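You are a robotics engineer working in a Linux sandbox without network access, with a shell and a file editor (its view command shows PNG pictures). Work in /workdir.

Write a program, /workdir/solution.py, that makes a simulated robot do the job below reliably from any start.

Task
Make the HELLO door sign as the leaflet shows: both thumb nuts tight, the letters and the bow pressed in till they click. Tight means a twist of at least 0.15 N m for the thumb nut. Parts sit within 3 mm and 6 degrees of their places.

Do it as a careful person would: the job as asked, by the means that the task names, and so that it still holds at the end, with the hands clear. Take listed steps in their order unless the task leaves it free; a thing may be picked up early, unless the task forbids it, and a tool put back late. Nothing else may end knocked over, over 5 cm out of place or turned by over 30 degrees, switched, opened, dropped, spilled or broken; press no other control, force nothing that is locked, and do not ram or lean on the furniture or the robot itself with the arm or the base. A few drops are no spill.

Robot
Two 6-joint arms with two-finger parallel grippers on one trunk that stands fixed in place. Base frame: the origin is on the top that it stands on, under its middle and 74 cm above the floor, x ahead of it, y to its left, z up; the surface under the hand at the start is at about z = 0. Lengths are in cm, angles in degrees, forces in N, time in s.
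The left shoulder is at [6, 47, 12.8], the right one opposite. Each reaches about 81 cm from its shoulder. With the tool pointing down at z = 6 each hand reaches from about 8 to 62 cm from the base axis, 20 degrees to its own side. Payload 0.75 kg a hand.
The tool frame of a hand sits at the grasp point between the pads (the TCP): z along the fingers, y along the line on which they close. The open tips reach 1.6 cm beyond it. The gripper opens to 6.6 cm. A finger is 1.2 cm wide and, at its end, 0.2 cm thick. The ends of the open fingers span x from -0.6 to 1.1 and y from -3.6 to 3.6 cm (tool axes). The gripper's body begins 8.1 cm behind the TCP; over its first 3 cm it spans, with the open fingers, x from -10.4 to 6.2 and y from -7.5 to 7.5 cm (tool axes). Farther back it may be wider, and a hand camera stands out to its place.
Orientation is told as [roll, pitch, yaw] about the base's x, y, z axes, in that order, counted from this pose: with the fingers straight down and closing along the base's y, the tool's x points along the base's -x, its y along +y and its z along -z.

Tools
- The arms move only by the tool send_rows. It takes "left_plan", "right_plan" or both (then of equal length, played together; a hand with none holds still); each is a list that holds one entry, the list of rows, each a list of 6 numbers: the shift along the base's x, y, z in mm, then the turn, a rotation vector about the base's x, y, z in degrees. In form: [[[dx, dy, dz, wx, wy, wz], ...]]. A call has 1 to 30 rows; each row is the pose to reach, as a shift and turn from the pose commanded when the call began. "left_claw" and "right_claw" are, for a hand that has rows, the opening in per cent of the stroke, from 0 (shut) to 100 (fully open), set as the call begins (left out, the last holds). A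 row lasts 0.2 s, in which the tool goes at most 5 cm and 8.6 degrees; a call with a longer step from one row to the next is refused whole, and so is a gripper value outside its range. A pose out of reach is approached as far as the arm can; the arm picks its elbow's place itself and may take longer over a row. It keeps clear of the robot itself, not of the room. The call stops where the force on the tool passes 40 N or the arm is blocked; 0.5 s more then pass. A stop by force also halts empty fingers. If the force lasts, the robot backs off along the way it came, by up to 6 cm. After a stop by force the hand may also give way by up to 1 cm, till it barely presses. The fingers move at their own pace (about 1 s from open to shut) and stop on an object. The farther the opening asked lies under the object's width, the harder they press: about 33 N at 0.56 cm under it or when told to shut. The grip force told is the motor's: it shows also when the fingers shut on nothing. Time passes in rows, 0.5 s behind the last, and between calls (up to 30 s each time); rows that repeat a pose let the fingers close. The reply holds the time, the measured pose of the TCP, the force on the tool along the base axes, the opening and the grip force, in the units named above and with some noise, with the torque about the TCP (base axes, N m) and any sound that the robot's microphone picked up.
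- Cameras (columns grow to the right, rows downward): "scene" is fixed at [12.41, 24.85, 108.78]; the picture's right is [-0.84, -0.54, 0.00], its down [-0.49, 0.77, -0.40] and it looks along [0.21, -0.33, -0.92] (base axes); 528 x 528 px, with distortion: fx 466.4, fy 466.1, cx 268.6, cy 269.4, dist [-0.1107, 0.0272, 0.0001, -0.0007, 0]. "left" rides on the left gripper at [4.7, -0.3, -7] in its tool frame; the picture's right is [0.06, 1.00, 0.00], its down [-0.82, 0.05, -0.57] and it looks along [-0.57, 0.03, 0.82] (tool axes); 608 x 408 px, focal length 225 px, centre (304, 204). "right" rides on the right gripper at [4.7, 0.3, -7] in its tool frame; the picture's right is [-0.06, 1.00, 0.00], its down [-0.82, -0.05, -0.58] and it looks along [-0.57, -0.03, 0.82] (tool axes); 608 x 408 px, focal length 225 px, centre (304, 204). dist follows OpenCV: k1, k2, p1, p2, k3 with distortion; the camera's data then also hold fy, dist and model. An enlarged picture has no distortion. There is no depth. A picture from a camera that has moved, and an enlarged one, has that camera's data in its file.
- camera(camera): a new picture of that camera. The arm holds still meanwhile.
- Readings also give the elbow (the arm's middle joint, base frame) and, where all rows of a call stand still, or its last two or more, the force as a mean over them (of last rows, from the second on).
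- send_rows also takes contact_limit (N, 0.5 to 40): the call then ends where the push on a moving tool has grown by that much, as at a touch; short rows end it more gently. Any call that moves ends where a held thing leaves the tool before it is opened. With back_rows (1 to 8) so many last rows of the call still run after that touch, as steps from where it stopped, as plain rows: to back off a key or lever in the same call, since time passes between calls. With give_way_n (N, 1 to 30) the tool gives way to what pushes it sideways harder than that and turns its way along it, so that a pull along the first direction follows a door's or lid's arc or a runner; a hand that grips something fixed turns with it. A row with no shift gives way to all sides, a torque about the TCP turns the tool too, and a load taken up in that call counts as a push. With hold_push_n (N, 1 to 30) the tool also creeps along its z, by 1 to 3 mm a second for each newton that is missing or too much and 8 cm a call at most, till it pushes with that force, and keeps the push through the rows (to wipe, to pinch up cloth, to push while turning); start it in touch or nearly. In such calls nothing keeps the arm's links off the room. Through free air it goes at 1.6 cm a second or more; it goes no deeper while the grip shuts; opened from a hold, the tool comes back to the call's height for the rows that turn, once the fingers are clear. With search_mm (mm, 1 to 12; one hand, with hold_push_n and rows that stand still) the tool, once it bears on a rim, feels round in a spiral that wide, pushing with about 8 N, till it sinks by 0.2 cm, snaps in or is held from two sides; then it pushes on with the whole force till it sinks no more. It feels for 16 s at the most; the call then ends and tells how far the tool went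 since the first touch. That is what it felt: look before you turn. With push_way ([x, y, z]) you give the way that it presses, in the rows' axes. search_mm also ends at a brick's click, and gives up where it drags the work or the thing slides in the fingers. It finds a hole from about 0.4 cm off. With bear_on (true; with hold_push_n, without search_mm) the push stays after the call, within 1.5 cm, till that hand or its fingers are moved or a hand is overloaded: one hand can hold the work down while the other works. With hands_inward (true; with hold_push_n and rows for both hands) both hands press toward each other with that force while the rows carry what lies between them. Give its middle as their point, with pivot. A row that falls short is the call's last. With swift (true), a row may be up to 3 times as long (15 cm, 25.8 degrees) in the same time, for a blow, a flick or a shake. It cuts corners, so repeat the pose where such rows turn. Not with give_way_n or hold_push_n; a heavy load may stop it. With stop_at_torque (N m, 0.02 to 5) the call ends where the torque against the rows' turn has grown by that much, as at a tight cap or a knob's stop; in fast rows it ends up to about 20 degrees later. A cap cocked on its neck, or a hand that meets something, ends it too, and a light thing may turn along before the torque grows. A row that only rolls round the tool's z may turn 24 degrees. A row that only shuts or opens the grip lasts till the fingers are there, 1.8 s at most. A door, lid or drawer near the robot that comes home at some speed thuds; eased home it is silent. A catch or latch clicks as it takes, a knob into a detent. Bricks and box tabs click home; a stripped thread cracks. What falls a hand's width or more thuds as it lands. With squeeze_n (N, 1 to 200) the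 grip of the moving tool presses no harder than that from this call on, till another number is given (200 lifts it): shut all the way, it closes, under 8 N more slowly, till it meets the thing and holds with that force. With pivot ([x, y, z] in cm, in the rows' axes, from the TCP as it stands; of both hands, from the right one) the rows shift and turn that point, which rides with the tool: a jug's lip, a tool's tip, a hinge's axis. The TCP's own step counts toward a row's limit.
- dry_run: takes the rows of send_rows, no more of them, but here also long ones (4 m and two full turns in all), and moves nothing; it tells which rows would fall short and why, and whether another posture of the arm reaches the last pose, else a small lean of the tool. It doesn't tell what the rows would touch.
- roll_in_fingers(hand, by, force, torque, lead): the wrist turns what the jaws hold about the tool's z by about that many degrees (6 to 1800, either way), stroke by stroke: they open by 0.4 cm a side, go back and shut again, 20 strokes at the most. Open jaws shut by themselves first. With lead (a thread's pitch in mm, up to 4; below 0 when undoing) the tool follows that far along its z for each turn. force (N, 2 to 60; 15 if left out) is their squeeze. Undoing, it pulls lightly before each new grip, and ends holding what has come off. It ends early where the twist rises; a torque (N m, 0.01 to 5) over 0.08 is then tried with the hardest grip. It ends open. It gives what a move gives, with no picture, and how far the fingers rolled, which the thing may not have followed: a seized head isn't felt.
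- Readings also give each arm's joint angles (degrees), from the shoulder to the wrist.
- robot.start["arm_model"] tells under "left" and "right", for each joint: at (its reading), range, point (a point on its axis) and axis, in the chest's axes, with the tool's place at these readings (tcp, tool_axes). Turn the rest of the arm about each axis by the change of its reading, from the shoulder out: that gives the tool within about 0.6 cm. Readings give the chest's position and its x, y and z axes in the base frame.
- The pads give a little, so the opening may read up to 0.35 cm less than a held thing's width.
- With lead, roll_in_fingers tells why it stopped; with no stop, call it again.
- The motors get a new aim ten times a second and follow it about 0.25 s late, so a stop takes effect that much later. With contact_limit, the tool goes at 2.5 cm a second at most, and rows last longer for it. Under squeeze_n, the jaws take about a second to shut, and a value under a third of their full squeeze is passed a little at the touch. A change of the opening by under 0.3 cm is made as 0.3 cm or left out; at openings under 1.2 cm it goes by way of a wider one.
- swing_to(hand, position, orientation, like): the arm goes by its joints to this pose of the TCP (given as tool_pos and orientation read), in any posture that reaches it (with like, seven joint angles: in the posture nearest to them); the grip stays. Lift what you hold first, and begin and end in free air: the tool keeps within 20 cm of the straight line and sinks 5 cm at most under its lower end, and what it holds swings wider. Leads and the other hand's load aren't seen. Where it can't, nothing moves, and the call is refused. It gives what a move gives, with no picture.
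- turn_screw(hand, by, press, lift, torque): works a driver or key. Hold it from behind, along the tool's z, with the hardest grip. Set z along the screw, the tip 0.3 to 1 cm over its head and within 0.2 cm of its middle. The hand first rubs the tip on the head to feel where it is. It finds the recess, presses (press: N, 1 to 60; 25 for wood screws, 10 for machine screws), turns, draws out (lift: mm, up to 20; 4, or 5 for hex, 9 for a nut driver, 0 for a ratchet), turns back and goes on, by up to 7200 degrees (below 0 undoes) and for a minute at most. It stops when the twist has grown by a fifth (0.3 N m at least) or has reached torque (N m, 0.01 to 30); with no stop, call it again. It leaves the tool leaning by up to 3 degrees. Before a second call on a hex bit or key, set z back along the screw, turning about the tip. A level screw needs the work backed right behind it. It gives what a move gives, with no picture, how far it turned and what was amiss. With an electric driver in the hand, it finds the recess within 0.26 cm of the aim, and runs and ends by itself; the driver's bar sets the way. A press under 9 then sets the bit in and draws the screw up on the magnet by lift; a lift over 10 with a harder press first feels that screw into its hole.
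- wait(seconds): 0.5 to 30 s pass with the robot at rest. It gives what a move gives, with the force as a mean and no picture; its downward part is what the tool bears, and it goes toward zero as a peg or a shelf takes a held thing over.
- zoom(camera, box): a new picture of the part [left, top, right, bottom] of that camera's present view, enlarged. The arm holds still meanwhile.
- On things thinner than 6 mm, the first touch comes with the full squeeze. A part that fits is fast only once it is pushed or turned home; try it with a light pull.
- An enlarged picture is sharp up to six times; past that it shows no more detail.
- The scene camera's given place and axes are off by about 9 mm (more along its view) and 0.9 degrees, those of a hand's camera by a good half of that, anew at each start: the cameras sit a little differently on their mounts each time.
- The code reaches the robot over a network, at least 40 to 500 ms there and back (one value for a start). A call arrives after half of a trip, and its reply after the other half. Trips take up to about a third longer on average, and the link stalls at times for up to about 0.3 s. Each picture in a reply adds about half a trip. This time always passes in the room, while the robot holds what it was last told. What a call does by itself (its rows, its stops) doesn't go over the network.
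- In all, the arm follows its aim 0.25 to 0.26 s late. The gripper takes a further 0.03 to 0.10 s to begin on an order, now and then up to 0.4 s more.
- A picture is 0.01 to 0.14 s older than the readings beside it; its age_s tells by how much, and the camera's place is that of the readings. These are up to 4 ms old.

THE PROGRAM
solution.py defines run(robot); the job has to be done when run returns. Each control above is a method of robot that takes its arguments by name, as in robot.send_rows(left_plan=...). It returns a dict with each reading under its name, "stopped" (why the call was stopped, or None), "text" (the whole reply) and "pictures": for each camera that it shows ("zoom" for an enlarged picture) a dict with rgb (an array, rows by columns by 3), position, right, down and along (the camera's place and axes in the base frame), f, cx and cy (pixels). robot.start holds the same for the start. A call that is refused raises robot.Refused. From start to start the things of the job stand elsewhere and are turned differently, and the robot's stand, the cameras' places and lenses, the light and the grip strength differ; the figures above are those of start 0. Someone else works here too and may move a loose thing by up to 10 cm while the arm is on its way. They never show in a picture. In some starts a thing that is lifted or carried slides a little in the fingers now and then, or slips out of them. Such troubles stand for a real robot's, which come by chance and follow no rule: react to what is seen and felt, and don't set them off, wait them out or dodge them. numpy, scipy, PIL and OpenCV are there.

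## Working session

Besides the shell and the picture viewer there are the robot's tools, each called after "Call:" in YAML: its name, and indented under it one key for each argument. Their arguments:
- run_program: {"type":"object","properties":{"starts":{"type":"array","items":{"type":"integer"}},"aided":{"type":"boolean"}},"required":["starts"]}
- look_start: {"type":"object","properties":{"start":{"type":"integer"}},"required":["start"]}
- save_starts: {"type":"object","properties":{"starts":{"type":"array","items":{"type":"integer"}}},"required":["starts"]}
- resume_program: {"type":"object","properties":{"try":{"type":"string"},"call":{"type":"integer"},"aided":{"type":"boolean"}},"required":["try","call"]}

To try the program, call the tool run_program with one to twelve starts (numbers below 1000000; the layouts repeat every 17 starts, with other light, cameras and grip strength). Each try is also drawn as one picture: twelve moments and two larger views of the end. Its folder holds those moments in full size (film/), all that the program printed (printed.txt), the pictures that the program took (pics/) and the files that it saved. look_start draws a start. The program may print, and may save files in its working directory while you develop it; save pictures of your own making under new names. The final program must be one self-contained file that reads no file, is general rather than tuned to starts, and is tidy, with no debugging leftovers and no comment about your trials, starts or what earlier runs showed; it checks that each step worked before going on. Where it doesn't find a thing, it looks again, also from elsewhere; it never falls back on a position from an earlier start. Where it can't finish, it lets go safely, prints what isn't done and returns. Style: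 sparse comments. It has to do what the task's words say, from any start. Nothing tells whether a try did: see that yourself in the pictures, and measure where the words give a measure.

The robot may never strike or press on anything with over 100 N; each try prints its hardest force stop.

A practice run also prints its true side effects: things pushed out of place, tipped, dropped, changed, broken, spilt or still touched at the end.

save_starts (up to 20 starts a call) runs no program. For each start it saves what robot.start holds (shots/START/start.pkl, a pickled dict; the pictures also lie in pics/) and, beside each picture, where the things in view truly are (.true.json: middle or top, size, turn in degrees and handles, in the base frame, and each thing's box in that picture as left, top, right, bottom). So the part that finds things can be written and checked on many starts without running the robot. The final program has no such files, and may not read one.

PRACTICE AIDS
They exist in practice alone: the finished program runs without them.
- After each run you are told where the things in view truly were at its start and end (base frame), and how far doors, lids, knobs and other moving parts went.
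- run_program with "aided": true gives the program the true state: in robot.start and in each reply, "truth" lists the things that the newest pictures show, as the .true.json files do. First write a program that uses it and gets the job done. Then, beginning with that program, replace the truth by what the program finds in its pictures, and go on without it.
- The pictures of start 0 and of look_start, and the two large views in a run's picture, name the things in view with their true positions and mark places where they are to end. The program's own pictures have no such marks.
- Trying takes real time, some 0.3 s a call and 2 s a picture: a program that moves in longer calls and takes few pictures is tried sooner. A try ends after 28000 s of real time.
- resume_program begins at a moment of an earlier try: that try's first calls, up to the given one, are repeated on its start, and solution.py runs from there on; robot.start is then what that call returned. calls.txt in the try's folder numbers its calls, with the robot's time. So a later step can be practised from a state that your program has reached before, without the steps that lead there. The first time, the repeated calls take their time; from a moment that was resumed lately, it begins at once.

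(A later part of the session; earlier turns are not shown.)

```bash
cd /workdir && cat src/f_job.py
```

```text
# ---------------------------------------------------------------- the job

SWEEP, SNUG = 160 * DEG, 0.17
NUT_CORE = HOLDS["nut"][0] - 0.35  # fingers that shut further than this have slid off the nut's middle
KINDS = {"right": [["nut"], list(LETTERS)], "left": [["plank"], ["leaf"], ["bow"]]}


def viewpoint(at, height, yaw):
    """A pose from which the camera has the point in the clear band beyond the fingers."""
    back = 4.7 - (height + 7) * np.tan(12 * DEG)
    return tool_down(np.array([at[0], at[1], at[2] + height]) + rot(Z * yaw) @ X * back, yaw)


def tight(twists):
    """Whether these readings (N m) leave well over 0.15 once the wrist's friction and their noise are taken off."""
    return any(twist > 0.28 for twist in twists) or sum(twist > 0.245 for twist in twists) > 1


def kin(name):
    return list(LETTERS) if name in GLYPHS else [name]


class Goal:
    """Where a part may be set down; `fitted` is its name if that is its seat."""

    def __init__(self, T, fitted=None, cost=0.0):
        self.T, self.fitted, self.cost = T, fitted, cost


class Job:
    def __init__(self, robot):
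        self.robot = robot
        self.left, self.right = Arm(robot, "left"), Arm(robot, "right")
        self.overview = Picture(robot.start["pictures"]["scene"])
        self.scene_fix = np.eye(4)
        self.round = None
        self.loose, self.placed, self.failed = [], [], []

    # ---- getting about

    def rest(self, arm):
        at = arm.shoulder * (1, 1, 0) + (28, 4 * np.sign(arm.shoulder[1]), 22)
        if norm(arm.tool[:3, 3] - at) > 3:
            self.rise(arm)
            arm.swing(tool_down(at, 0))

    def headroom(self, arm, T):
        """The pose, raised as far as the arm can till the hand and its load pass over all that lies about."""
        missing = max((7.3 if arm.load else 9.4) - arm.extent(T)[1], 0)
        return next((U for U in (raised(T, by) for by in np.linspace(missing, 0, 5)) if arm.solve(U) is not None), T)

    def rise(self, arm):
        over = self.headroom(arm, arm.tool)
        if over[2, 3] > arm.tool[2, 3] + 0.5:
            arm.line(over, pace=0.7 if arm.load else 1)

    def travel(self, arm, T, opening=None):
        """Up, across and down; the other arm makes room first."""
        if arm.solve(T) is None:
            return False
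        over, pace = self.headroom(arm, T), 0.7 if arm.load else 1
        self.rest(self.left if arm is self.right else self.right)
        self.rise(arm)
        return arm.swing(over, opening, pace) and (over[2, 3] < T[2, 3] + 0.01 or arm.line(T, pace=pace))

    def pose_cost(self, arm, T):
        """How awkward a pose is for the arm; infinite where it can't be taken."""
        body = apply(T, BODY)
        q = arm.solve(T) if body[:, 2].min() > 3.5 else None
        if q is None or arm.solve(T @ pose(-Z * 3), q) is None:
            return np.inf
        along, up, height = apply(inv(self.round), body).T
        into_leaflet = np.minimum(up - 17.5 - 0.5 * height, 27 - np.abs(along)).max()
        stretch = norm(apply(T, -Z * WRIST) - arm.shoulder)
        return (max(into_leaflet, 0) ** 2 / 2 + 6 * max(16.3 - arm.from_foot(q), 0) ** 2 + max(stretch - 55, 0) ** 2 / 4
                + max(abs(q[5]) / DEG - 150, 0) / 10 + (lean(T) / (25 * DEG)) ** 2)

    # ---- the round

    def scene(self, at=None, size=None):
        if at is None:
            pic = Picture(self.robot.camera(camera="scene")["pictures"]["scene"])
        else:
            frame = self.overview.box_round(level_ring(circle(size, 12) + at[:2], ROUND_TOP))
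            pic = Picture(self.robot.zoom(camera="scene", box=frame)["pictures"]["zoom"])
        pic.pose = self.scene_fix @ pic.given
        return pic

    def survey(self, in_the_way=None):
        """Finds the round with the scene camera, which from then on is taken to be right about it."""
        if in_the_way:
            self.rest(in_the_way)
        for _ in range(3):
            found = find_round(self.scene())
            pic = self.scene(found.T[:3, 3], 19)
            found = turn_round(pic, found.T, self.round, self.placed)
            log("survey", round(found.share, 2), found.T[:3, 3], heading(found.T) / DEG)  #dbg
            if found.share > 0.5:
                middle = pic.on_level(pic.project(found.T[:3, 3]), ROUND_TOP)
                self.overview.pose = pose(middle - found.T[:3, 3]) @ self.scene_fix @ self.overview.given
                self.scene_fix = pose(middle - found.T[:3, 3]) @ self.scene_fix
                return self.move_round(flat(*middle, heading(found.T)))
            self.rest(self.left)
            self.rest(self.right)
        raise Trouble("the round is not to be seen")

    def move_round(self, T):
        for part in self.placed:
            part.T = T @ inv(self.round) @ part.T
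        self.round = T

    def calibrate(self, arm):
        """Learns where the camera sits and how the readings err, from pictures of the fingers and the round."""
        inward = unit((self.round[:3, 3] - arm.shoulder) * (1, 1, 0))
        reach = min(norm((self.round[:3, 3] - arm.shoulder)[:2]), 53)
        at = arm.shoulder * (1, 1, 0) + inward * reach + Z * 13
        out = np.arctan2(inward[1], inward[0])
        for back in (4, 9, 14):
            self.travel(arm, tool_down(at - inward * back, out), 2.6)
            narrow = arm.picture()
            arm.grip(STROKE)
            share = arm.calibrate_mount([arm.picture(), narrow])
            log(arm.side, "mount", round(share, 2), gap(arm.nominal_mount, arm.mount))  #dbg
            if share > 0.6:
                break
        for turned, aside in ((0, 0), (70, 8), (-70, -8), (35, -4), (-35, 4)):
            if len(arm.sightings) == 3:
                break
            if turned:
                arm.swing(tool_down(at - inward * 2 + np.cross(Z, inward) * aside, out + turned * DEG))
            pic = arm.picture()
            sights = [Sight(pic, shape) for shape in (DISC, STUDS, PEG)]
            sd = [2, 2, 1, 0.08, 0.08, 0.08]
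            tries = [self.round] + slide(sights[:1], self.round, 4, np.array([-8, -4, 0, 4, 8]) * DEG, 2)
            found = max((fit(sights, fit(sights[:1], T, sd, (30, 20, 12, 6), self.round).T, sd, (6, 3, 3), self.round)
                         for T in tries), key=lambda f: f.share)
            log(arm.side, "round", round(found.share, 2), found.count, G6(self.round, found.T), found.sd[3:] / DEG)  #dbg
            show(sights, found.T)  #dbg
            if found.share > 0.6:
                arm.calibrate_joints(pic, found.T, self.round)
        log(arm.side, "offsets", arm.offsets / DEG, arm.shift)  #dbg
        if not arm.sightings:
            raise Trouble(f"the {arm.side} hand's camera doesn't show the round")

    def covers(self):
        return [(SLAB if p.name == "plank" else p.shape, p.T) for p in self.placed]

    def sign(self, pic, covers, T):
        """What the picture would show of the round at this pose, and of the plank on it."""
        fixed = [(shape, T @ inv(self.round) @ U) for shape, U in self.covers()]
        return ([Sight(pic, shape, covers + fixed) for shape in (DISC, STUDS, PEG)]
                + [Sight(pic, p.shape, covers + fixed[1:], inv(self.round) @ p.T) for p in self.placed[:1]])

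    def see_round(self, pic, covers):
        """Follows the round, which lies loose, and what is fixed on it. Tells whether it was seen."""
        def follow(T):
            for _ in range(4):
                found = fit(self.sign(pic, covers, T), T, [0.4, 0.4, 0.1, 0.003, 0.003, 0.025], (14, 8, 4, 3))
                if norm(gap(T, found.T)[:2]) < 0.1:
                    break
                T = flat(*found.T[:2, 3], self.round[2, 3], heading(found.T))
            return found

        found = follow(self.round)
        if found.share < 0.85 or found.sd[:2].max() > 0.1:
            rough = [Sight(pic, DISC, covers)] + self.sign(pic, covers, self.round)[2:]
            tries = slide(rough, self.round, 3, np.arange(-9, 10, 3) * DEG, 3)
            found = max([found] + [follow(T) for T in tries], key=lambda f: f.share)
        show(self.sign(pic, covers, found.T), found.T, "round")  #dbg
        log("round", round(found.share, 2), found.count, G6(self.round, found.T), found.sd / ([1] * 3 + [DEG] * 3))  #dbg
        seen = found.share > 0.7 and found.count > 50 and found.sd[:2].max() < 0.1
        if seen:
            self.move_round(flat(*found.T[:3, 3], heading(found.T)))
        return seen

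    def see_sign(self, pic, goal, covers, whole=False):
        """The shift that brings the goal to where the picture shows the plank, or the whole sign."""
        sights = [Sight(pic, SHAPES["plank"], covers + self.covers()[1:], inv(goal) @ self.placed[0].T)]
        if whole:
            sights += [Sight(pic, DISC, covers + self.covers(), inv(goal) @ self.round)]
            sights += [Sight(pic, p.shape, covers, inv(goal) @ p.T) for p in self.placed if p.name in GLYPHS]
        reach = int(pic.f / 50) + 4
        found = fit(sights, goal, [0.15, 0.15, 0.1, 0.002, 0.002, 0.01], (reach, reach // 2 + 1, 4, 3), spacing=3)
        show(sights, found.T, "sign")  #dbg
        log("sign", round(found.share, 2), found.count, G6(goal, found.T), found.sd / ([1] * 3 + [DEG] * 3))  #dbg
        return flat(*found.T[:3, 3], heading(found.T)) @ inv(goal) if found.share > 0.5 else np.eye(4)

    def see_mouth(self, name, goal, pic, covers):
        """The goal, set right by what an enlarged picture shows of the stud or the peg."""
        if name == "nut":
            sights = [Sight(pic, STUD_END, covers, pose(-Z * PLANK_TOP))]
        else:
            sights = [Sight(pic, shape, covers, inv(goal) @ self.round) for shape in PEG_CLOSE[name]]
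        reach = int(pic.f / 50) + 4
        found = fit(sights, goal, [0.15, 0.15, 0.03, 0.002, 0.002, 0.002], (reach, reach // 2 + 1, 4, 3), spacing=3)
        show(sights, found.T, "mouth")  #dbg
        log("mouth", round(found.share, 2), found.count, G6(goal, found.T), found.sd / ([1] * 3 + [DEG] * 3))  #dbg
        return flat(*found.T[:3, 3], heading(goal)) if found.share > 0.5 else goal

    # ---- the loose parts

    def ground(self, point):
        """The height at which a loose part would lie there. None behind the round, where the leaflet shows printed ones."""
        along, up, _ = apply(inv(self.round), point)
        if np.hypot(along, up) < ROUND_RADIUS:
            under = [p for p in self.placed if p.name in ("plank", *GLYPHS) and outside(p.shape, p.T, [point])[0, :2].max() < 0.5]
            return max((p.T[2, 3] + p.shape.a[:, 2].max() for p in under), default=ROUND_TOP)
        if -30 < up < (20.5 if abs(along) < 22 else 32) and abs(along) < 62:
            return BOARD_TOP

    def notice(self, pic, names, at, span, least=0.72):
        for part in search(pic, names, at, span, self.ground):
            self.remember(part, least)

    def remember(self, part, least):
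        names = kin(part.name)
        if part.score > least and all(norm(part.middle - p.middle) > 2 for p in self.placed if p.name in names):
            same = [p for p in self.known(names) if norm((p.middle - part.middle)[:2]) < LYING[p.name][0]]
            if all(part.score > p.score for p in same):
                self.loose = [p for p in self.loose if p not in same] + [part]

    def known(self, names):
        """The loose parts of these names: first those on the round, where they are in the way, and the clearest."""
        on_round = lambda p: norm((p.middle - self.round[:3, 3])[:2]) < ROUND_RADIUS
        return sorted((p for p in self.loose if p.name in names), key=lambda p: -p.score - 0.3 * on_round(p))

    def look_round(self, name):
        """Looks for parts with the scene camera, then with the hands' cameras, until this one is found."""
        likely = self.right if kin(name) in KINDS["right"] else self.left
        kinds = KINDS[likely.side]
        for arm in (likely, self.left if likely is self.right else self.right):
            side = 1 if arm is self.right else -1
            self.rest(arm)
            at = apply(self.round, (31 * side, 0, 0))
            pic = self.scene(at, 25)
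            for kind in kinds:
                self.notice(pic, kind, at, 26)
            for along, up in ((38, 0), (25, 0), (45, -12), (45, 12), (25, 14), (25, -14), (8, 0), (8, -16), (0, 8)):
                if self.known([name]):
                    log("known", [(p.name, round(p.score, 2), p.middle.round(1)) for p in self.loose])  #dbg
                    return
                at = apply(self.round, (along * side, up, 0))
                if self.travel(arm, viewpoint(at, 25, side * np.pi / 2), STROKE):
                    pic = arm.picture()
                    keep(pic, "look", name=name, at=at)  #dbg
                    for kind in kinds:
                        self.notice(pic, kind, at, 24)
        if not self.known([name]):
            raise Trouble(f"no {name} is to be seen")

    def look_at(self, arm, at, height, yaw):
        """A picture from over the point, turned as near this way as the arm likes."""
        views = []
        for turned in np.array([0, 30, -30, 60, -60, 90, -90, 130, -130, 180]) * DEG:
            T = pose(rot(Z * (yaw + turned)) @ X * -1.5) @ viewpoint(at, height, yaw + turned) @ turn(Y * 10 * DEG)
            views.append((self.pose_cost(arm, T) + 2 * abs(turned), T))
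        cost, T = min(views, key=lambda view: view[0])
        if cost == np.inf:
            out = (at - arm.shoulder) * (1, 1, 0)
            T = viewpoint(arm.shoulder * (1, 1, 0) + unit(out) * min(norm(out), 50), height + 3, np.arctan2(out[1], out[0]))
        self.travel(arm, T, STROKE)
        return arm.picture()

    def inspect(self, arm, part, G):
        """Looks at a part from over it. Returns what lies there now, and the picture."""
        half = LYING[part.name][0]
        pic = self.look_at(arm, part.middle, 9 + 0.6 * half, heading(part.T @ G @ pose(R=DOWN)))
        self.loose.remove(part)
        self.notice(pic, kin(part.name), part.middle, 13, 0.66)
        self.remember(refit(pic, part, 1.2), 0.66)
        keep(pic, "inspect", part=(part.name, part.T))  #dbg
        near = [p for p in self.known([part.name]) if norm(p.middle - part.middle) < half + 1]
        log("inspect", part.name, part.middle, [(p.name, round(p.score, 2), p.middle, round(lean(p.T) / DEG)) for p in near])  #dbg
        if near and part.name == "nut":
            near[0].T = self.stance(arm, near[0])
        return (near[0] if near else None), pic

    def stance(self, arm, nut):
        """A nut's pose by enlarged pictures. Where it lies on its side, the bore tells its ends apart."""
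        base = pose(-nut.shape.middle)
        frame = nut.middle + 1.5 * apply(base, FRAME["nut"])
        pic = arm.picture(frame)
        upright = nut.T if lean(nut.T) < 45 * DEG else pose(nut.middle) @ base
        standing = fit_close(pic, "nut", upright, [0.3, 0.3, 0.3, 0.1, 0.1, 0.05])
        log("stance", round(standing.share, 2), G6(nut.T, standing.T))  #dbg
< truncated lines 288-395 >
...T) / DEG, 1), apply(found.T, part.shape.middle)[2], rotvec(G @ pose(R=DOWN)) / DEG)  #dbg
        keep(pic, "pre", part=(name, found.T))  #dbg
        if found.share < 0.45:
            part.score -= 0.2
            return False
        T = part.T = found.T
        if lean(T) < 3 * DEG:
            T = pose(part.middle, align(T[:3, 2], Z) @ T[:3, :3]) @ pose(-part.shape.middle)
        arm.settle(T @ G @ pose(-Z * 2), 0.15, 2)
        if not (arm.line(T @ G, pace=0.5) and arm.settle(T @ G, 0.13, 5)):
            log("blocked", G6(T @ G, arm.tool))  #dbg
            self.let_go(arm, name)
            return False
        log("at grasp", G6(T @ G, arm.tool))  #dbg
        held = squared(name, inv(arm.tool) @ T)
        arm.grip(0, rows=7, squeeze_n=200)
        log("gripped", arm.opening, G6(T @ G, arm.tool))  #dbg
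        if not fills(name, held, arm.opening):
            self.let_go(arm, name)
            return False
        self.loose.remove(part)
        self.failed.pop()
        arm.load, arm.held = name, held
        arm.line(raised(arm.tool, 3.5), pace=0.6)
        return True

    def in_hand(self, arm, pic):
        """Measures where the load sits in the fingers now. Tells whether it shows there."""
        name = arm.load
        sd = [0.2, 0.05, 0.2, 0.01, 0.03, 0.02] if name == "bow" else [0.2, 0.2, 0.2, 0.04, 0.04, 0.04]
        found = fit_close(pic, name, pic.tool @ arm.held, sd, form=squash(name, pic.opening))
        log("in hand", name, round(found.share, 2), found.count, G6(arm.held, inv(pic.tool) @ found.T), found.sd[3:] / DEG)  #dbg
        if found.share > 0.55:
            arm.held = inv(pic.tool) @ found.T
        return found.share > 0.55

    def stage(self, arm, stages):
        """Lays the load down on the round."""
        T = self.best_goal(arm, stages, arm.held)[0] @ inv(arm.held)
        self.travel(arm, self.headroom(arm, T))
        pic = arm.picture()
        self.in_hand(arm, pic)
        goal, cost = self.best_goal(arm, stages, arm.held)
        if cost < np.inf:
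            T = goal @ inv(arm.held)
            arm.swing(self.headroom(arm, T), pace=0.7)
        arm.line(raised(T, 0.6), pace=0.5)
        arm.line(raised(T, -0.1), pace=0.3, free=False)
        log("staged", G6(T, arm.tool))  #dbg
        self.loose.append(Part(arm.load, arm.carried, 0.99))
        self.let_go(arm, arm.load)

    def let_go(self, arm, name):
        arm.unload()
        arm.grip(max(open_for(name), arm.opening), rows=4)
        arm.line(arm.tool @ pose(-Z * 4), pace=0.6, free=False)

    # ---- fitting

    def enter(self, arm, name, seat):
        """Brings the load into the mouth of its seat. Returns its goal, or None."""
        mouth, within, half, _, clear = ENTRY[name]
        twin = inv(seat()) @ self.best_goal(arm, [Goal(seat() @ S, name) for S in twins(name)], arm.held)[0]
        load = lambda: [(SLAB if name == "plank" else SHAPES[name], arm.carried @ squash(name, arm.opening))]
        surveyed = False
        for attempt in range(6):
            view = self.beside(name, seat() @ twin @ inv(arm.held))
            if attempt:
                arm.line(raised(arm.tool, max(view[2, 3] - arm.tool[2, 3], 0)), pace=0.4, free=False)
            near = norm(gap(arm.tool, view)[:3]) < 5 and attempt
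            if not (arm.swing(view, pace=0.7) if near else self.travel(arm, view)):
                continue
            wide = close = arm.picture()
            surveyed = not (self.see_round(wide, load()) or surveyed)
            if surveyed:
                self.survey(arm)
                continue
            goal = seat() @ twin
            if name != "plank":
                close = arm.picture(np.r_[apply(arm.carried, FRAME[name]), apply(goal, level_ring(box(3.2, 3.2), mouth / 2))])
            keep(close, "enter", held=arm.held, goal=goal, name=name)  #dbg
            if not self.in_hand(arm, close) or self.best_goal(arm, [Goal(goal, name)], arm.held)[1] > 35:
                break
            if name in GLYPHS:
                self.placed[0].T = self.see_sign(wide, goal, load()) @ self.placed[0].T
                goal = seat() @ twin
            elif name != "plank":
                goal = self.see_mouth(name, goal, close, load())
                before = self.see_sign(wide, goal, load(), True)
                arm.line(raised(goal @ inv(arm.held), clear - 0.3))
            if name != "plank":
                arm.line_up(raised(goal, mouth), 4 * within, half)
                close = arm.picture(apply(goal, FRAME[name] * ((2, 1.3, 1) if name in GLYPHS else (1.2, 1.2, 2))))
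                if not self.in_hand(arm, close):
                    continue
                moved = self.see_sign(close, goal, load()) if name in GLYPHS else self.see_sign(arm.picture(), goal, load(), True) @ inv(before)
                log("HOVER", name, G6(goal, moved @ goal))  #dbg
                goal = moved @ goal
            astray = within * np.sqrt(max(attempt - 1, 0)) * rot(Z * 2.4 * attempt) @ X
            if arm.line_up(raised(goal @ pose(astray), mouth), within, half) and self.sink(arm, goal[2, 3] + mouth):
                log("ENTERED", name, attempt, G6(goal, arm.carried))  #dbg
                return goal

    def sink(self, arm, rim):
        """Lowers the load onto the rim of its seat, and feels for the way in if it stays there. Tells whether it went in."""
        ways = [lambda: arm.lower(rim - 0.6), lambda: arm.lower(rim - 1.0)]
        for way in ways + ([] if arm.load in ("plank", "nut") else [arm.feel]):
            way()
            depth = rim - arm.carried[2, 3]
            log("PECK", arm.load, round(depth, 2), arm.carried[:2, 3], arm.force)  #dbg
            if depth > (0.05 if arm.load == "nut" else 0.22):
                return True
        # a nut that won't come up again has caught on its stud
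        return arm.load == "nut" and arm.lower(rim + 1.3) and arm.carried[2, 3] < rim + 0.65

    def slide_down(self, arm, goal):
        """Lets a load that has entered down to its seat, or as far as it goes freely, and leaves it there."""
        for _ in range(3):
            height = arm.carried[2, 3] - goal[2, 3]
            if height < 0.15:
                break
            arm.line(raised(arm.tool, -height - 0.3), pace=0.25, free=False)
        log("down", G6(goal, arm.carried), arm.force)  #dbg
        self.let_go(arm, arm.load)

    def seated(self, arm, name, goal):
        """The part's pose, if a picture shows it in its seat."""
        expected = raised(goal, 0.4 * (name == "nut"))
        pic = arm.picture(apply(expected, FRAME[name] * 1.25) if name in FRAME else None)
        found = fit_close(pic, name, expected, [0.3, 0.3, 0.4, 0.03, 0.03, 0.03])
        miss = gap(goal, found.T)
        log("seated?", name, round(found.share, 2), found.count, G6(goal, found.T))  #dbg
        keep(pic, "seated", goal=goal, name=name)  #dbg
        if found.share > 0.55 and norm(miss[:2]) < (0.8 if name == "nut" else 0.45) and -0.3 < miss[2] < PROUD[name]:
            if lean(found.T) < (1.5 if name == "plank" else 8) * DEG:
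                return found.T

    def lay(self, arm, name, goal):
        T = self.seated(arm, name, goal)
        if T is None:
            raise Slip
        return flat(*T[:2, 3], goal[2, 3], heading(T))

    def click(self, arm, name, goal):
        """Presses the part with the fingertips, harder and harder, till it is heard to snap in."""
        x, opening, top = PRESS[name]
        for _ in range(3):
            T = self.seated(arm, name, goal)
            if arm.snapped:
                return goal
            if T is None:
                break
            poses = [pose(apply(T, (x, 0, top)), (goal @ S)[:3, :3] @ DOWN) @ pose((-PAD[0], 0, -TIP)) for S in spins(2)]
            T = min(poses, key=lambda U: self.pose_cost(arm, U) + 2 * norm(gap(arm.tool, U)[3:]))
            arm.swing(raised(T, 1.5), opening)
            arm.settle(raised(T, 0.5), 0.12, 3)
            arm.lower(T[2, 3] - 0.6)
            for force in (14, 22, 30, 36, 44):
                if not arm.snapped:
                    arm.press(force)
            log("SNAPPED", arm.snapped, G6(T, arm.tool))  #dbg
            arm.line(raised(arm.tool, 3), pace=0.6, free=False)
            arm.grip(open_for(name))
        if arm.snapped:
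            return goal
        raise Slip

    def screw(self, arm, name, goal):
        """Runs a nut that sits on its stud down with the wrist, stroke by stroke, till it is tight."""
        twists, centred = [], True
        for _ in range(16):
            if not arm.load:
                T = self.seated(arm, name, goal)
                if T is None:
                    break
                goal = flat(*T[:2, 3], goal[2, 3], 0)
                if tight(twists):
                    if T[2, 3] < goal[2, 3] + 0.45:
                        self.let_go(arm, name)
                        return goal
                    twists = []
                # the wrist's axis runs along the pads' edge; for the last degrees their middle holds better
                inward = PAD[0] if twists else 0 if centred else 0.1
                T = tool_down(goal[:3, 3] + Z * (0.75 + TIP), heading(arm.tool @ pose(R=DOWN))) @ pose(-X * inward)
                if arm.tool[2, 3] > T[2, 3] + 1:
                    arm.swing(raised(T, 3), 4.4)
                    arm.settle(raised(T, 2.2), 0.15, 2)
                arm.settle(T, 0.14, 3)
                arm.grip(0, rows=4, squeeze_n=26)
            arm.unload()
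            arm.lower(arm.tool[2, 3] - 0.4)
            if twists or self.spin(arm):
                twists = self.tighten(arm, twists)
            centred = arm.opening > NUT_CORE
            log("stroke", tight(twists), centred)  #dbg
            arm.grip(4.4, rows=1)
            if not centred:
                arm.line(raised(arm.tool, 3), pace=0.6, free=False)
            if not tight(twists):
                arm.roll(-SWEEP, 24 * DEG)
        raise Slip

    def spin(self, arm):
        """Turns the nut till it resists or the wrist goes no further. Tells whether it resists."""
        while arm.aim[5] < SWEEP - 15 * DEG and arm.opening > NUT_CORE:
            if not arm.roll(min(arm.aim[5] + SWEEP + 2 * DEG, SWEEP), 8 * DEG, stop_at_torque=0.08) or arm.twist() > SNUG:
                return True
            arm.roll(arm.aim[5] - 2 * DEG, 8 * DEG)
        return False

    def tighten(self, arm, twists):
        """Turns on by small steps with the hardest grip. Returns all twists read, or none if the nut runs freely."""
        for turns in range(10):
            if tight(twists) or arm.opening < NUT_CORE - 0.15 or arm.aim[5] > SWEEP + 8 * DEG:
                break
            arm.roll(arm.aim[5] + 5 * DEG, 3 * DEG, 0, squeeze_n=200)
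            twist = arm.twist()
            arm.grip(None, rows=1)
            twists = twists + [(twist + arm.twist()) / 2]
            log("twist", round(twists[-1], 2), round(arm.q[5] / DEG), arm.opening)  #dbg
            if turns == 3 and max(twists[-4:]) < 0.13:
                twists = []
                break
        arm.roll(arm.q[5] - 0.3 * DEG, 8 * DEG)
        return twists

    def install(self, name, seat, finish):
        """Fetches a part and fits it; whenever it gets away, finds it again and goes on from there."""
        goal = None
        for _ in range(7):
            nearer = norm(seat()[:3, 3] - self.right.shoulder) - norm(seat()[:3, 3] - self.left.shoulder)
            arm = self.left if nearer > (0 if name == "nut" else 3) else self.right
            goals = [Goal(seat() @ S, name) for S in twins(name)]
            try:
                if goal is None:
                    self.fetch(arm, name, goals)
                    checkpoint(self, f"held{len(self.placed)}")  #dbg
                    arm.snapped = False
                    goal = self.enter(arm, name, seat)
                    if goal is None:
                        self.stage(arm, self.stages(name, arm, goals))
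                        continue
                    if name != "nut":
                        self.slide_down(arm, goal)
                return self.placed.append(Part(name, finish(arm, name, goal)))
            except Slip:
                log("SLIP", name)  #dbg
                goal = self.recover(name, seat, arm)
        raise Trouble(f"the {name} won't go into its place")

    def recover(self, name, seat, fitter):
        """Looks for a part that got away: in its seat, which is then returned, and under the hand that lost it."""
        arm = next((a for a in (self.left, self.right) if a.load), fitter)
        at = arm.tool[:3, 3]
        at[2] = self.ground(at) or BOARD_TOP
        self.let_go(arm, name)
        yaw, height = heading(arm.tool @ pose(R=DOWN)), 0.6 * LYING[name][0]
        if arm is fitter and norm((at - seat()[:3, 3])[:2]) < 6:
            for _ in range(2):
                if self.see_round(self.look_at(arm, seat()[:3, 3], 7 + height, yaw), [(SHAPES[name], seat())]):
                    break
                self.survey(arm)
            if self.seated(arm, name, seat()) is not None:
                return seat()
        for turned in (0, np.pi / 2, -np.pi / 2):
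            pic = self.look_at(arm, at, 12 + height, yaw + turned)
            keep(pic, "lost", name=name, at=at)  #dbg
            self.notice(pic, kin(name), at, 15, 0.66)
            if any(norm(p.middle - at) < 15 for p in self.known([name])):
                break

    def steps(self):
        on_round = lambda *at: lambda: self.round @ pose(at)
        pocket = lambda slot: lambda: self.placed[0].T @ pose(((slot - 2) * LETTER_PITCH, 0, PLANK_TOP - POCKET_DEPTH))
        return ([("plank", on_round(0, STUD_Y, 0), self.lay)]
                + [("nut", on_round(side * STUD_X, STUD_Y, PLANK_TOP), self.screw) for side in (1, -1)]
                + [(name, pocket(slot), self.click) for slot, name in enumerate("HELLO")]
                + [("leaf", on_round(0, PEG_Y, 0), self.lay), ("bow", on_round(0, PEG_Y, BOW_SEAT), self.click)])

    def build(self):
        self.survey()
        for arm in (self.right, self.left):
            self.calibrate(arm)
        for name, seat, finish in self.steps():
            checkpoint(self, f"step{len(self.placed)}")  #dbg
            self.install(name, seat, finish)

    def leave(self):
        """Lays down whatever is still held, and takes the hands away."""
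        for arm in (self.left, self.right):
            try:
                if arm.load:
                    arm.lower(self.ground(arm.tool[:3, 3]) or 0)
                    self.let_go(arm, arm.load)
            except Slip:
                arm.unload()
            self.rest(arm)


def run(robot):
    job = Job(robot)
    try:
        job.build()
        print("The sign is made.")
    except (Trouble, robot.Refused) as trouble:
        print(f"Stopped: {trouble}. Not fitted:", ", ".join(name for name, *_ in job.steps()[len(job.placed):]))
    job.leave()
```

```bash
cd /workdir && sed -n 278,400p src/f_job.py
```

```text
        return (near[0] if near else None), pic

    def stance(self, arm, nut):
        """A nut's pose by enlarged pictures. Where it lies on its side, the bore tells its ends apart."""
        base = pose(-nut.shape.middle)
        frame = nut.middle + 1.5 * apply(base, FRAME["nut"])
        pic = arm.picture(frame)
        upright = nut.T if lean(nut.T) < 45 * DEG else pose(nut.middle) @ base
        standing = fit_close(pic, "nut", upright, [0.3, 0.3, 0.3, 0.1, 0.1, 0.05])
        log("stance", round(standing.share, 2), G6(nut.T, standing.T))  #dbg
        if standing.share > 0.75:
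            return standing.T
        rolled = fit_rolled(pic, [flat(*nut.middle, yaw * DEG) @ turn(Y * np.pi / 2) for yaw in range(0, 360, 20)])
        log("rolled", round(rolled.share, 2), rolled.T[:3, 3], rolled.T[:3, 2])  #dbg
        if rolled.share < max(standing.share, 0.55):
            return upright
        ends = [rolled.T, rolled.T @ turn(X * np.pi) @ turn(Z * np.pi)]
        views = [tool_down(T[:3, 3] - 7 * T[:3, 2] + 8 * Z, np.arctan2(T[1, 2], T[0, 2])) for T in ends]
        near = int(np.argmin([self.pose_cost(arm, T) for T in views]))
        self.travel(arm, views[near])
        return ends[near if shows_bore(arm.picture(frame), ends[near]) else 1 - near] @ base

    def topple(self, arm, bow):
        """Tips a bow that stands on its edge back onto its pin, by a push at its tails."""
        way = unit(-bow.T[:3, 2] * (1, 1, 0))
        tails = apply(bow.T, (0, -3, 2.4)) + Z * TIP
        T = min((tool_down(tails, np.arctan2(way[1], way[0]) + a) for a in (0, np.pi)), key=lambda U: self.pose_cost(arm, U))
        if self.travel(arm, pose(Z * 4 - way * 2.5) @ T, 3) and arm.settle(pose(-way * 2.5) @ T, 0.2):
            arm.line(pose(way * 4) @ T, pace=0.3, free=False)
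            arm.line(raised(arm.tool, 4))

    # ---- fetching

    def plan(self, arm, part, goals):
        """The best grasp from which the arm can take the part to one of the goals, and its cost."""
        others = [(p.shape, p.T) for p in self.loose + self.placed if p is not part and norm(p.middle - part.middle) < 20]
        others.append((BOARD, self.round))
        best = None, np.inf
        for G, cost in grasps(part.name):
            if cost >= best[1]:
                break
            T = part.T @ G
            cost += crowding(others, apply(T, finger_points(open_for(part.name))), 0.4)
            cost += sum(4 for U in self.failed if norm(gap(T, U) * (1, 1, 1, 8, 8, 8)) < 1)
            if cost < best[1]:
                cost += self.pose_cost(arm, T)
            if cost < best[1]:
                cost += self.best_goal(arm, goals, squared(part.name, inv(G)))[1]
            if cost < best[1]:
                best = G, cost
        return best

    def best_goal(self, arm, goals, held):
        """Of the goals, the pose best reached with the part held so, and its cost."""
        best = goals[0].T, np.inf
        for goal in goals:
            if goal.cost < best[1] and suits(goal.fitted, held):
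                T = goal.T @ inv(held)
                cost = goal.cost + max(self.pose_cost(arm, U) for U in [T] + ([self.beside(goal.fitted, T)] if goal.fitted else []))
                best = min(best, (goal.T, cost), key=lambda b: b[1])
        return best

    def beside(self, name, T):
        """Where the hand waits to see both the part and its seat, which it reaches at pose T."""
        (back, down), clear = ENTRY[name][3:]
        return pose(Z * clear - T[:3, 0] * back - self.round[:3, 1] * down) @ T

    def stages(self, name, taker, goals):
        """Ways to lay the part on the free half of the round, from where the taker can bring it to a goal."""
        between = apply(inv(self.round), (self.left.shoulder + self.right.shoulder) / 2 + X * 23)[0]
        room, up, turns, lying = STAGE[name]
        others, stages = [(p.shape, p.T) for p in self.loose if p.name != name], []
        for along in np.clip(between, -room, room) * np.array([1, 0.4]):
            for S in spins(turns)[:turns // len(twins(name))]:
                T = self.round @ pose((along, up, 0)) @ S @ lying
                cost = abs(along) / room + crowding(others, apply(T, SHAPES[name].a), 1)
                cost += min(self.plan(taker, Part(name, T), goals)[1], 30)
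                stages += [Goal(T @ twin, cost=cost) for twin in twins(name)]
                if name == "nut":
                    stages += [Goal(T @ twin @ NUT_ROCKING, cost=cost + 12) for twin in twins(name)]
        return sorted(stages, key=lambda goal: goal.cost)

    def fetch(self, arm, name, goals):
        """Gets such a part into the hand, by way of the round if need be."""
        staged = False
        for _ in range(10):
            if not self.known([name]):
                self.look_round(name)
            part = self.known([name])[0]
            giver, aims = arm, goals
            G, cost = self.plan(arm, part, goals)
            if cost > (30 if staged else 9):
                aims = self.stages(name, arm, goals)
                giver, (G, cost) = min(((a, self.plan(a, part, aims)) for a in (self.right, self.left)),
                                       key=lambda way: (way[1][1], norm(part.middle - way[0].shoulder)))
            part, pic = self.inspect(giver, part, pose(R=DOWN) if G is None else G)
            if part and part.name == "bow" and lean(part.T) > 70 * DEG:
                self.topple(giver, part)
            elif part and self.pick(giver, part, aims, pic):
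                if aims is goals:
                    return
                self.stage(giver, aims)
                staged = True
        raise Trouble(f"the {name} could not be picked up")

    def pick(self, arm, part, goals, first):
        """Takes the part up. Tells whether it is in the hand."""
        name = part.name
        G, cost = self.plan(arm, part, goals)
        if G is None:
            part.score -= 0.2
            return False
        self.failed.append(part.T @ G)
        if not arm.swing(part.T @ G @ pose(-Z * 3.2), open_for(name)):
            return False
        pic = arm.picture(apply(part.T, FRAME[name] * 1.25) if name in FRAME else None)
        found = fit_close(pic, name, part.T, [0.25, 0.25, 0.25, 0.07, 0.07, 0.05], [Sight(first, part.shape)] if name != "nut" else [])
        log("pre-grasp", name, round(cost, 1), round(found.share, 2), G6(part.T, found.T), round(lean(found.T) / DEG, 1), apply(found.T, part.shape.middle)[2], rotvec(G @ pose(R=DOWN)) / DEG)  #dbg
        keep(pic, "pre", part=(name, found.T))  #dbg
        if found.share < 0.45:
            part.score -= 0.2
            return False
        T = part.T = found.T
```

```bash
cd /workdir && cat src/c_shapes.py src/e_find.py
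```

```text
# ---------------------------------------------------------------- the parts (x reads along the sign, y up the sign)

PINK, BROWN, WHITE = (0.6, -1.2, 0.6), (0.8, -1.3, 0.3), (-0.3, 0.1, 0.6)
GREEN, YELLOW, DARK = (-1.1, 0.9, 0.0), (0.45, 0.35, -0.8), (-0.3, -0.3, -0.1)
WOOD = (0.3, 0.0, -0.7)


def level_ring(ring, z):
    return np.c_[ring, np.full(len(ring), z)]


def walls(lower, upper):
    return [[[lower[i - 1], lower[i], upper[i], upper[i - 1]]] for i in range(len(lower))]


def prism(ring, z0, z1, holes=()):
    """Faces of an upright prism; ring and holes run anticlockwise."""
    rings = [np.array(ring, float)] + [np.array(h, float)[::-1] for h in holes]
    faces = [[level_ring(r, z1) for r in rings], [level_ring(r[::-1], z0) for r in rings]]
    for r in rings:
        faces += walls(level_ring(r, z0), level_ring(r, z1))
    return faces


def lathe(profile, sides, at=(0, 0)):
    """Faces of a turned body, from (radius, z) pairs going up."""
    rings = [level_ring(circle(r, sides) + at, z) for r, z in profile]
    faces = [[rings[-1]], [rings[0][::-1]]]
    for lower, upper in zip(rings, rings[1:]):
        faces += walls(lower, upper)
    return faces


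def circle(radius, sides):
    a = np.arange(sides) * 2 * np.pi / sides
    return radius * np.c_[np.cos(a), np.sin(a)]


def box(w, h, cut=0.0):
    w, h = w / 2, h / 2
    half = [(w - cut, -h), (w, cut - h), (w, h - cut), (w - cut, h)] if cut else [(w, -h), (w, h)]
    return np.r_[half, -np.array(half)]


def grown(ring, by):
    ring = np.array(ring, float)
    d = np.roll(ring, -1, 0) - ring
    n = d[:, ::-1] * (1, -1) / np.linalg.norm(d, axis=1)[:, None]
    before = np.roll(n, 1, 0)
    return ring + by * (n + before) / (1 + (n * before).sum(1))[:, None]


def strip(a, b):
    return [[[a[i], a[i + 1], b[i + 1], b[i]]] for i in range(len(a) - 1)]


def mirrored(sheets, axis):
    return sheets + [[np.array(f[0]) * (1 - 2 * axis)] for f in sheets]


BOARD_TOP, ROUND_TOP, ROUND_RADIUS = 0.9, 2.1, 15.4
STUD_X, STUD_Y, STUD_TOP, PEG_Y, PEG_TOP = 13.1, -2.0, 2.1, 8.5, 1.8
PLANK_TOP, POCKET_DEPTH, LETTER_PITCH, LETTER_TOP = 1.2, 0.44, 4.2, 1.7
NUT_TOP, HUB_TOP, BOW_TOP, BOW_SEAT = 2.2, 1.55, 3.72, 0.22

H_HALF = np.array([(-1.8, -2.2), (-0.75, -2.2), (-0.75, -0.525), (0.75, -0.525), (0.75, -2.2), (1.8, -2.2)])
E_HALF = np.array([(-1.8, -2.2), (1.8, -2.2), (1.8, -1.3), (-0.75, -1.3), (-0.75, -0.45), (1.3, -0.45)])
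GLYPHS = {"H": np.r_[H_HALF, -H_HALF],
          "E": np.r_[E_HALF, E_HALF[::-1] * (1, -1)],
          "L": np.array([(-1.8, -2.2), (1.8, -2.2), (1.8, -1.15), (-0.75, -1.15), (-0.75, 2.2), (-1.8, 2.2)]),
          "O": box(3.6, 4.4, 0.9)}


def letter_shape(name):
    return Shape(prism(GLYPHS[name], 0, LETTER_TOP, [box(1.5, 2.3, 0.3)] if name == "O" else []), PINK)


PLANK_SIDE = np.c_[np.linspace(-14.8, 14.8, 9), np.full(9, -2.9)]
SLAB = Shape(prism(np.r_[PLANK_SIDE, -PLANK_SIDE], 0, PLANK_TOP), BROWN)


def plank_shape():
    ring = np.r_[PLANK_SIDE, -PLANK_SIDE]
    pockets = [(grown(GLYPHS[name], 0.06) + ((i - 2) * LETTER_PITCH, 0))[::-1] for i, name in enumerate("HELLO")]
    faces = [[level_ring(r, PLANK_TOP) for r in [ring] + pockets]]
    faces += walls(level_ring(ring, 0), level_ring(ring, PLANK_TOP))
    for r in pockets:
        faces += walls(level_ring(r, PLANK_TOP - POCKET_DEPTH), level_ring(r, PLANK_TOP))
    return Shape(faces, BROWN)


def leaf_shape():
    half = np.array([(0, 0), (0.156, 0.213), (0.447, 0.329), (0.747, 0.246), (1, 0)])
    blade = np.r_[half, half[-2:0:-1] * (1, -1)]
    leaves = [[np.c_[3 * blade @ rot(Z * angle)[:2, :2].T + (x, 0), 0.5 + 0.12 * blade[:, 0]]]
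              for x, angle in ((6.42, 0), (5.63, 0.741), (3.81, 0.941), (1.87, 1.1))]
    stem = [[level_ring(box(14, 0.3), 0.5)]]
    sheets = stem + mirrored(leaves[:1] + mirrored(leaves[1:], Y), X)
    return Shape(prism(box(2.55, 2.55), 0, HUB_TOP, [box(1.47, 1.47)]), GREEN, sheets)


def bow_shape():
    """The origin is at the tip of the pin."""
    rings = [level_ring(box(1.69 - inset, 1.9 - inset, 0.28), z)
             for inset, z in ((0.32, 1.92), (0, 2.13), (0, 3.51), (0.32, BOW_TOP))]
    knot = [[rings[-1]], [rings[0][::-1]]] + sum((walls(a, b) for a, b in zip(rings, rings[1:])), [])
    x = np.array([0.6, 2.53, 3.57, 4.23, 4.6, 4.37, 3.62, 2.57, 0.6])
    z = np.array([2.81, 3.6, 3.84, 3.6, 2.99, 2.19, 1.87, 2.12, 2.93])
    loop = strip(np.c_[x, -0.515 - 0.1835 * x, z], np.c_[x, 0.442 + 0.379 * x, z])
    inner = [(0.1, -0.8, 2.6), (0.46, -2, 2.24), (0.9, -3.2, 2.4), (1.38, -4.49, 2.44)]
    outer = [(0.83, -0.6, 2.61), (1.69, -1.7, 2.25), (2.52, -2.7, 2.35), (3.37, -3.74, 2.45)]
    tail = strip(inner[:3], outer[:3]) + [[inner[2:] + [(2.36, -3.56, 2.31)] + outer[:1:-1]]]
    return Shape(knot, YELLOW, mirrored(loop + tail, X))


def nut_shape():
    return Shape(lathe([(0.98, 0), (1.28, 0.33), (1.28, 1.76), (0.89, NUT_TOP)], 16), YELLOW)


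def knurl_shapes():
    """The nut from close by: its outline, and those of its cone and its top."""
    star = circle(1, 48) * np.tile([1, 0.95], 24)[:, None]
    foot, neck, top = (level_ring(star * r, z) for r, z in ((1.3, 0.35), (1.3, 1.76), (0.9, NUT_TOP)))
    cone = [[top]] + walls(neck, top)
    return [Shape(faces, None) for faces in (cone + walls(foot, neck), cone, [[top]])]


def round_shapes():
    grooves = [[(side * (np.sqrt(ROUND_RADIUS ** 2 - y * y) - 0.7), y, 0) for side in (-1, 1)]
               for y in (11.5, 7, 2.5, -6.5, -11)]
    stud = [(0.26, 0), (0.26, STUD_TOP - 0.12), (0.17, STUD_TOP)]
    return (Shape([[level_ring(circle(ROUND_RADIUS, 96), 0)]], WHITE, lines=grooves),
            Shape(lathe(stud, 12, (-STUD_X, STUD_Y)) + lathe(stud, 12, (STUD_X, STUD_Y)), DARK),
            Shape(prism(box(1.35, 1.35) + (0, PEG_Y), 0, PEG_TOP), WOOD))


BLADE = np.array([(-2.3, 0.607, -4.4), (-0.128, 0, 1.6), (0.858, 0, 1.6), (0.858, 0.174, 1.6), (1.81, 2.435, -3.3),
                  (1.77, 9, -3.45), (-2.3, 9, -4.4)])
KNUCKLE = np.array([(-2.3, 0.6, -4.4), (3.08, 0.45, -5.22), (3.08, 9, -5.22), (-2.3, 9, -4.4)])
PALM = np.array([(-2.3, -9, -4.4), (-2.3, 9, -4.4), (-2.3, 9, -8), (-2.3, -9, -8)])


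def finger_shape(opening, whole=False):
    sheets = mirrored([[ring + Y * opening / 2] for ring in ([BLADE, KNUCKLE] if whole else [BLADE])], Y)
    return Shape([], DARK, sheets + ([[PALM]] if whole else []))


DISC, STUDS, PEG = round_shapes()
SHAPES = {"plank": plank_shape(), "nut": nut_shape(), "leaf": leaf_shape(), "bow": bow_shape(),
          **{name: letter_shape(name) for name in GLYPHS}}
CLOSE = {"plank": [SHAPES["plank"]], "nut": knurl_shapes(), "bow": [SHAPES["bow"]],
         **{name: [SHAPES[name], Shape(SHAPES[name].faces[:1], None, weight=0.5)] for name in ("leaf", *GLYPHS)}}
BOARD = Shape(prism(box(94, 37) + (0, 0.5), -9, BOARD_TOP - ROUND_TOP - 0.3), WOOD)
NUT_WAIST = Shape(lathe([(1.28, 0.33), (1.28, 1.76)], 16), None)
NUT_BORE = Shape([[level_ring(circle(0.27, 16)[::-1], 0)]], None)
STUD_END = Shape(lathe([(0.25, PLANK_TOP), (0.25, STUD_TOP - 0.1), (0.17, STUD_TOP)], 12), None)
PEG_END = Shape([[level_ring(box(1.35, 1.35) + (0, PEG_Y), PEG_TOP)]], None)
PEG_CLOSE = {"leaf": [PEG, PEG_END], "bow": [PEG_END, Shape([[level_ring(box(0.56, 0.56) + (0, PEG_Y), PEG_TOP)]], None)]}


# ---------------------------------------------------------------- finding things

RIM = Shape(DISC.faces, WHITE)


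def find_round(pic):
    """The round's middle, wherever it lies on the table."""
    fits = []
    for x in (25, 45):
        for y in (-30, -10, 10, 30):
            near = slide([Sight(pic, RIM)], flat(x, y, ROUND_TOP, 0), 16)[0]
            near = pose(pic.on_level(pic.project(near[:3, 3]), ROUND_TOP))
            fits.append(fit([Sight(pic, RIM)], near, [3, 3, 1.5, 0.015, 0.015, 0.01], (8, 4, 3)))
    return max(fits, key=lambda f: f.share * min(f.count, 50))


def turn_round(pic, T, before, placed):
    """The round's whole pose, by its grooves, studs and peg, or by the parts placed on it when it lay as before."""
    sd = [1, 1, 1.5, 0.01, 0.01, 0.1]
    T = fit([Sight(pic, RIM)], T, sd[:5] + [0.001], (12, 6, 3)).T
    marks = [Sight(pic, SLAB if p.name == "plank" else p.shape, offset=inv(before) @ p.T) for p in placed]
    marks += [Sight(pic, PEG), Sight(pic, STUDS)]

    def score(U):
        return sum(s.residuals(U, 4)[1].mean() for s in marks if s.measure(U, 5, 3))

    turns = sorted((T @ turn(Z * a * DEG) for a in range(0, 360, 3)), key=score)[-3:]
    return max((fit(marks + [Sight(pic, DISC)], U, sd, (6, 4, 3)) for U in turns), key=lambda f: f.share)


LETTERS = "HELO"
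# half length, turns to try, and ways to lie (tilt about x and y), in degrees
LYING = {"plank": (15, range(0, 360, 6), [(0, 0)]),
         "leaf": (9.5, range(0, 180, 10), [(0, 0)]),
         "bow": (5, range(0, 360, 10), [(26, 0), (14, 20), (14, -20), (-45, 0), (-90, 0)]),
         "nut": (1.5, [0], [(0, 0)]),
         "H": (2.9, range(0, 180, 15), [(0, 0)]), "O": (2.9, range(0, 180, 15), [(0, 0)]),
         "E": (2.9, range(0, 360, 15), [(0, 0)]), "L": (2.9, range(0, 360, 15), [(0, 0)])}
USUAL_HEIGHT = 0.8  # of a part's middle over the ground


def tint_map(view, name):
    """The part's tint over its usual level in the view, within the range that a part shows."""
    level = np.log(view.smooth + 10) @ SHAPES[name].tint
    if name == "nut":
        glint = int(2.2 * view.f / view.pose[2, 3]) | 1
        level = cv2.morphologyEx(level, cv2.MORPH_CLOSE, cv2.getStructuringElement(cv2.MORPH_ELLIPSE, (glint, glint)))
    clear = (view.hidden == 0) & (view.smooth.max(2) > 22)
    usual = np.percentile(level[clear], 35) if clear.any() else 0
    return np.where(clear, np.clip(level - usual, -0.1, 0.45), 0).astype(np.float32)


def likeness(level, figure, margin):
    """How much the map looks like the figure on a plain ground, for each place of the figure's box."""
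    support = np.zeros_like(figure)
    cv2.fillConvexPoly(support, cv2.boxPoints(cv2.minAreaRect(cv2.findNonZero(figure))).round().astype(np.int32), 1)
    support = cv2.dilate(support, cv2.getStructuringElement(cv2.MORPH_ELLIPSE, (2 * margin + 1,) * 2))
    x, y, w, h = cv2.boundingRect(support)
    figure, support = (m[y:y + h, x:x + w].astype(np.float32) for m in (figure, support))
    support /= support.sum()
    share = (figure * support).sum()
    mean, square, together = (cv2.matchTemplate(a, b, cv2.TM_CCORR) for a, b in
                              ((level, support), (level ** 2, support), (level, (figure - share) * support)))
    score = together / np.sqrt(share * (1 - share) * (np.maximum(square - mean ** 2, 0) + 0.04 ** 2) + 1e-9)
    return score, (x, y)


class Part:
    def __init__(self, name, T, score=0.0):
        self.name, self.T, self.score = name, T, score

    @property
    def shape(self):
        return SHAPES[self.name]

    @property
    def middle(self):
        return apply(self.T, self.shape.middle)


def judge(pic, name, T):
    """How well a part at this pose explains the colours round it, up to 1."""
    half = LYING[name][0]
    view = pic.plan(apply(T, SHAPES[name].middle), 1.5 * half + 3, 0.06 + half / 60)
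    figure = SHAPES[name].draw(np.zeros_like(view.hidden), view, T)
    if (figure & view.hidden).sum() >= 0.6 * figure.sum():
        return 0.0
    score, (x, y) = likeness(tint_map(view, name), figure & ~view.hidden, 6)
    return float(score[y, x])


def identify(pic, names, at, span):
    """The part, out of those named, that the picture shows within span of this point."""
    half = LYING[names[0]][0]
    view = pic.plan(at, 1.25 * half + span + 1.5, 0.08 + half / 35)
    level = tint_map(view, names[0])
    guesses = []
    for name, tilt in [(name, tilt) for name in names for tilt in LYING[name][2]]:
        shape, turns = SHAPES[name], []
        U = turn(np.r_[tilt, 0] * DEG) @ pose(-shape.middle)
        height = at[2] - USUAL_HEIGHT - min(apply(U, shape.a)[:, 2].min(), U[2, 3])
        for yaw in LYING[name][1]:
            lying = lambda shift: flat(*view.on_level(view.size / 2 + shift, height), yaw * DEG) @ U
            score, corner = likeness(level, shape.draw(np.zeros_like(view.hidden), view, lying(0)), 4)
            _, best, _, place = cv2.minMaxLoc(score)
            turns.append(Part(name, lying(np.array(place) - corner), best))
        guesses += sorted(turns, key=lambda guess: -guess.score)[:3 if name == "bow" else 4]
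    least = max(0.35, max(guess.score for guess in guesses) - 0.12)
    parts = [refit(pic, guess, 0.5) for guess in guesses if guess.score > least]
    return max(parts, key=lambda p: p.score, default=Part(names[0], pose(at)))


def refit(pic, part, off):
    """Fits and scores a lying part whose outline may be off by so many cm."""
    shape, half = part.shape, LYING[part.name][0]
    centre = pose(shape.middle)
    tilt = 0.25 if part.name == "bow" else min(0.15, 0.6 / half)
    reach = int(np.clip(off * pic.f / norm(pic.pose[:3, 3] - part.T[:3, 3]), 4, 24))
    found = fit([Sight(pic, shape, offset=inv(centre))], part.T @ centre,
                [1, 1, 0.7, tilt, tilt, 0.01 if part.name == "nut" else 0.3], (reach, reach * 2 // 3 + 1, 4, 3), spacing=3)
    T = found.T @ inv(centre)
    return Part(part.name, T, (judge(pic, part.name, T) + found.share) / 2)


def fit_close(pic, name, T, sd, more=(), form=np.eye(4)):
    """Fits a part that is seen from close by; where it has slipped from T, looks round there."""
    centre = pose(SHAPES[name].middle * Z)
    sights = [Sight(pic, shape) for shape in CLOSE[name]] + list(more)
    for sight in sights:
        sight.offset = inv(centre) @ form
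    reach, sd = int(pic.f / 40) + 4, np.array(sd)
    spins = [turn(Z * a * DEG) for a in ((0, -5, 5) if name == "nut" else (0,))]
    found = max((fit(sights, T @ centre @ S, sd, (reach, reach // 2 + 1, 4, 3)) for S in spins), key=lambda f: f.share)
    if found.share < 0.8:
        moved = slide([Sight(pic, SHAPES[name], offset=inv(centre) @ form)], T @ centre, 1.5)[0]
        found = max([found] + [fit(sights, moved @ S, 3 * sd, (2 * reach, reach, reach // 2 + 1, 4, 3)) for S in spins],
                    key=lambda f: f.share)
    show([s for s in sights if s.pic is pic], found.T, name)  #dbg
    found.T = found.T @ inv(centre)
    return found


def fit_rolled(pic, tries):
    """Fits a nut that lies on its side; the poses tried are those of its middle."""
    centre = pose(SHAPES["nut"].middle)
    sights = [Sight(pic, shape, offset=inv(centre)) for shape in (SHAPES["nut"], NUT_WAIST)]
    reach = int(pic.f / 40) + 4
    found = max((fit(sights, slide(sights[:1], T, 1.5)[0], [0.3, 0.3, 0.3, 0.2, 0.05, 0.01], (reach, reach // 2 + 1, 4, 3))
                 for T in tries), key=lambda f: f.share)
    show(sights, found.T, "rolled")  #dbg
    return found


def shows_bore(pic, T):
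    """Whether a nut with its middle near this pose does have its base toward the camera."""
    T = fit_rolled(pic, [T]).T @ pose(-SHAPES["nut"].middle)
    sights = [Sight(pic, NUT_BORE)]
    found = max((fit(sights, T @ pose((x, y, 0)), [0.1, 0.1, 0.03, 0.01, 0.01, 0.01], (8, 4, 3), spacing=2)
                 for x in np.linspace(-0.4, 0.4, 5) for y in (-0.15, 0, 0.15)), key=lambda f: f.share)
    log("bore", round(found.share, 2), found.count, G6(T, found.T))  #dbg
    show(sights, found.T, "bore")  #dbg
    keep(pic, "bore", T=T)  #dbg
    return found.share > 0.7


def landing(pic, point, ground):
    """Where a part that is seen in line with this point would lie, or None."""
    for height in np.arange(4.6, 0.8, -0.1):
        at = pic.on_level(pic.project(point), height + USUAL_HEIGHT)
        if (ground(at) or 0) > height - 0.05:
            return np.r_[at[:2], ground(at) + USUAL_HEIGHT]


def search(pic, names, at, span, ground):
    """All parts of these names that the picture shows within span of this point, where there is ground for them."""
    half = LYING[names[0]][0]
    size, cell = min(half / 1.7, 3), 0.3
    at = np.array([at[0], at[1], BOARD_TOP + USUAL_HEIGHT])
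    view = pic.plan(at, span + 3, cell)
    level = tint_map(view, names[0])
    spots = cv2.GaussianBlur(level, (0, 0), size / cell) - cv2.GaussianBlur(level, (0, 0), 2.5 * size / cell)
    top = (spots == cv2.dilate(spots, np.ones((int(half / cell) | 1,) * 2))) & (spots > 0.025)
    places = [landing(pic, view.on_level(ij[::-1], at[2]), ground) for ij in np.argwhere(top)[np.argsort(-spots[top])]]
    places = [p for p in places if p is not None][:9 if half < 4 else 3]
    parts = []
    for part in sorted((identify(pic, names, p, 0.6 * half) for p in places), key=lambda p: -p.score):
        if part.score > 0.6 and ground(part.middle) and all(norm(part.middle - p.middle) > half for p in parts):
            parts.append(part)
    return parts
```

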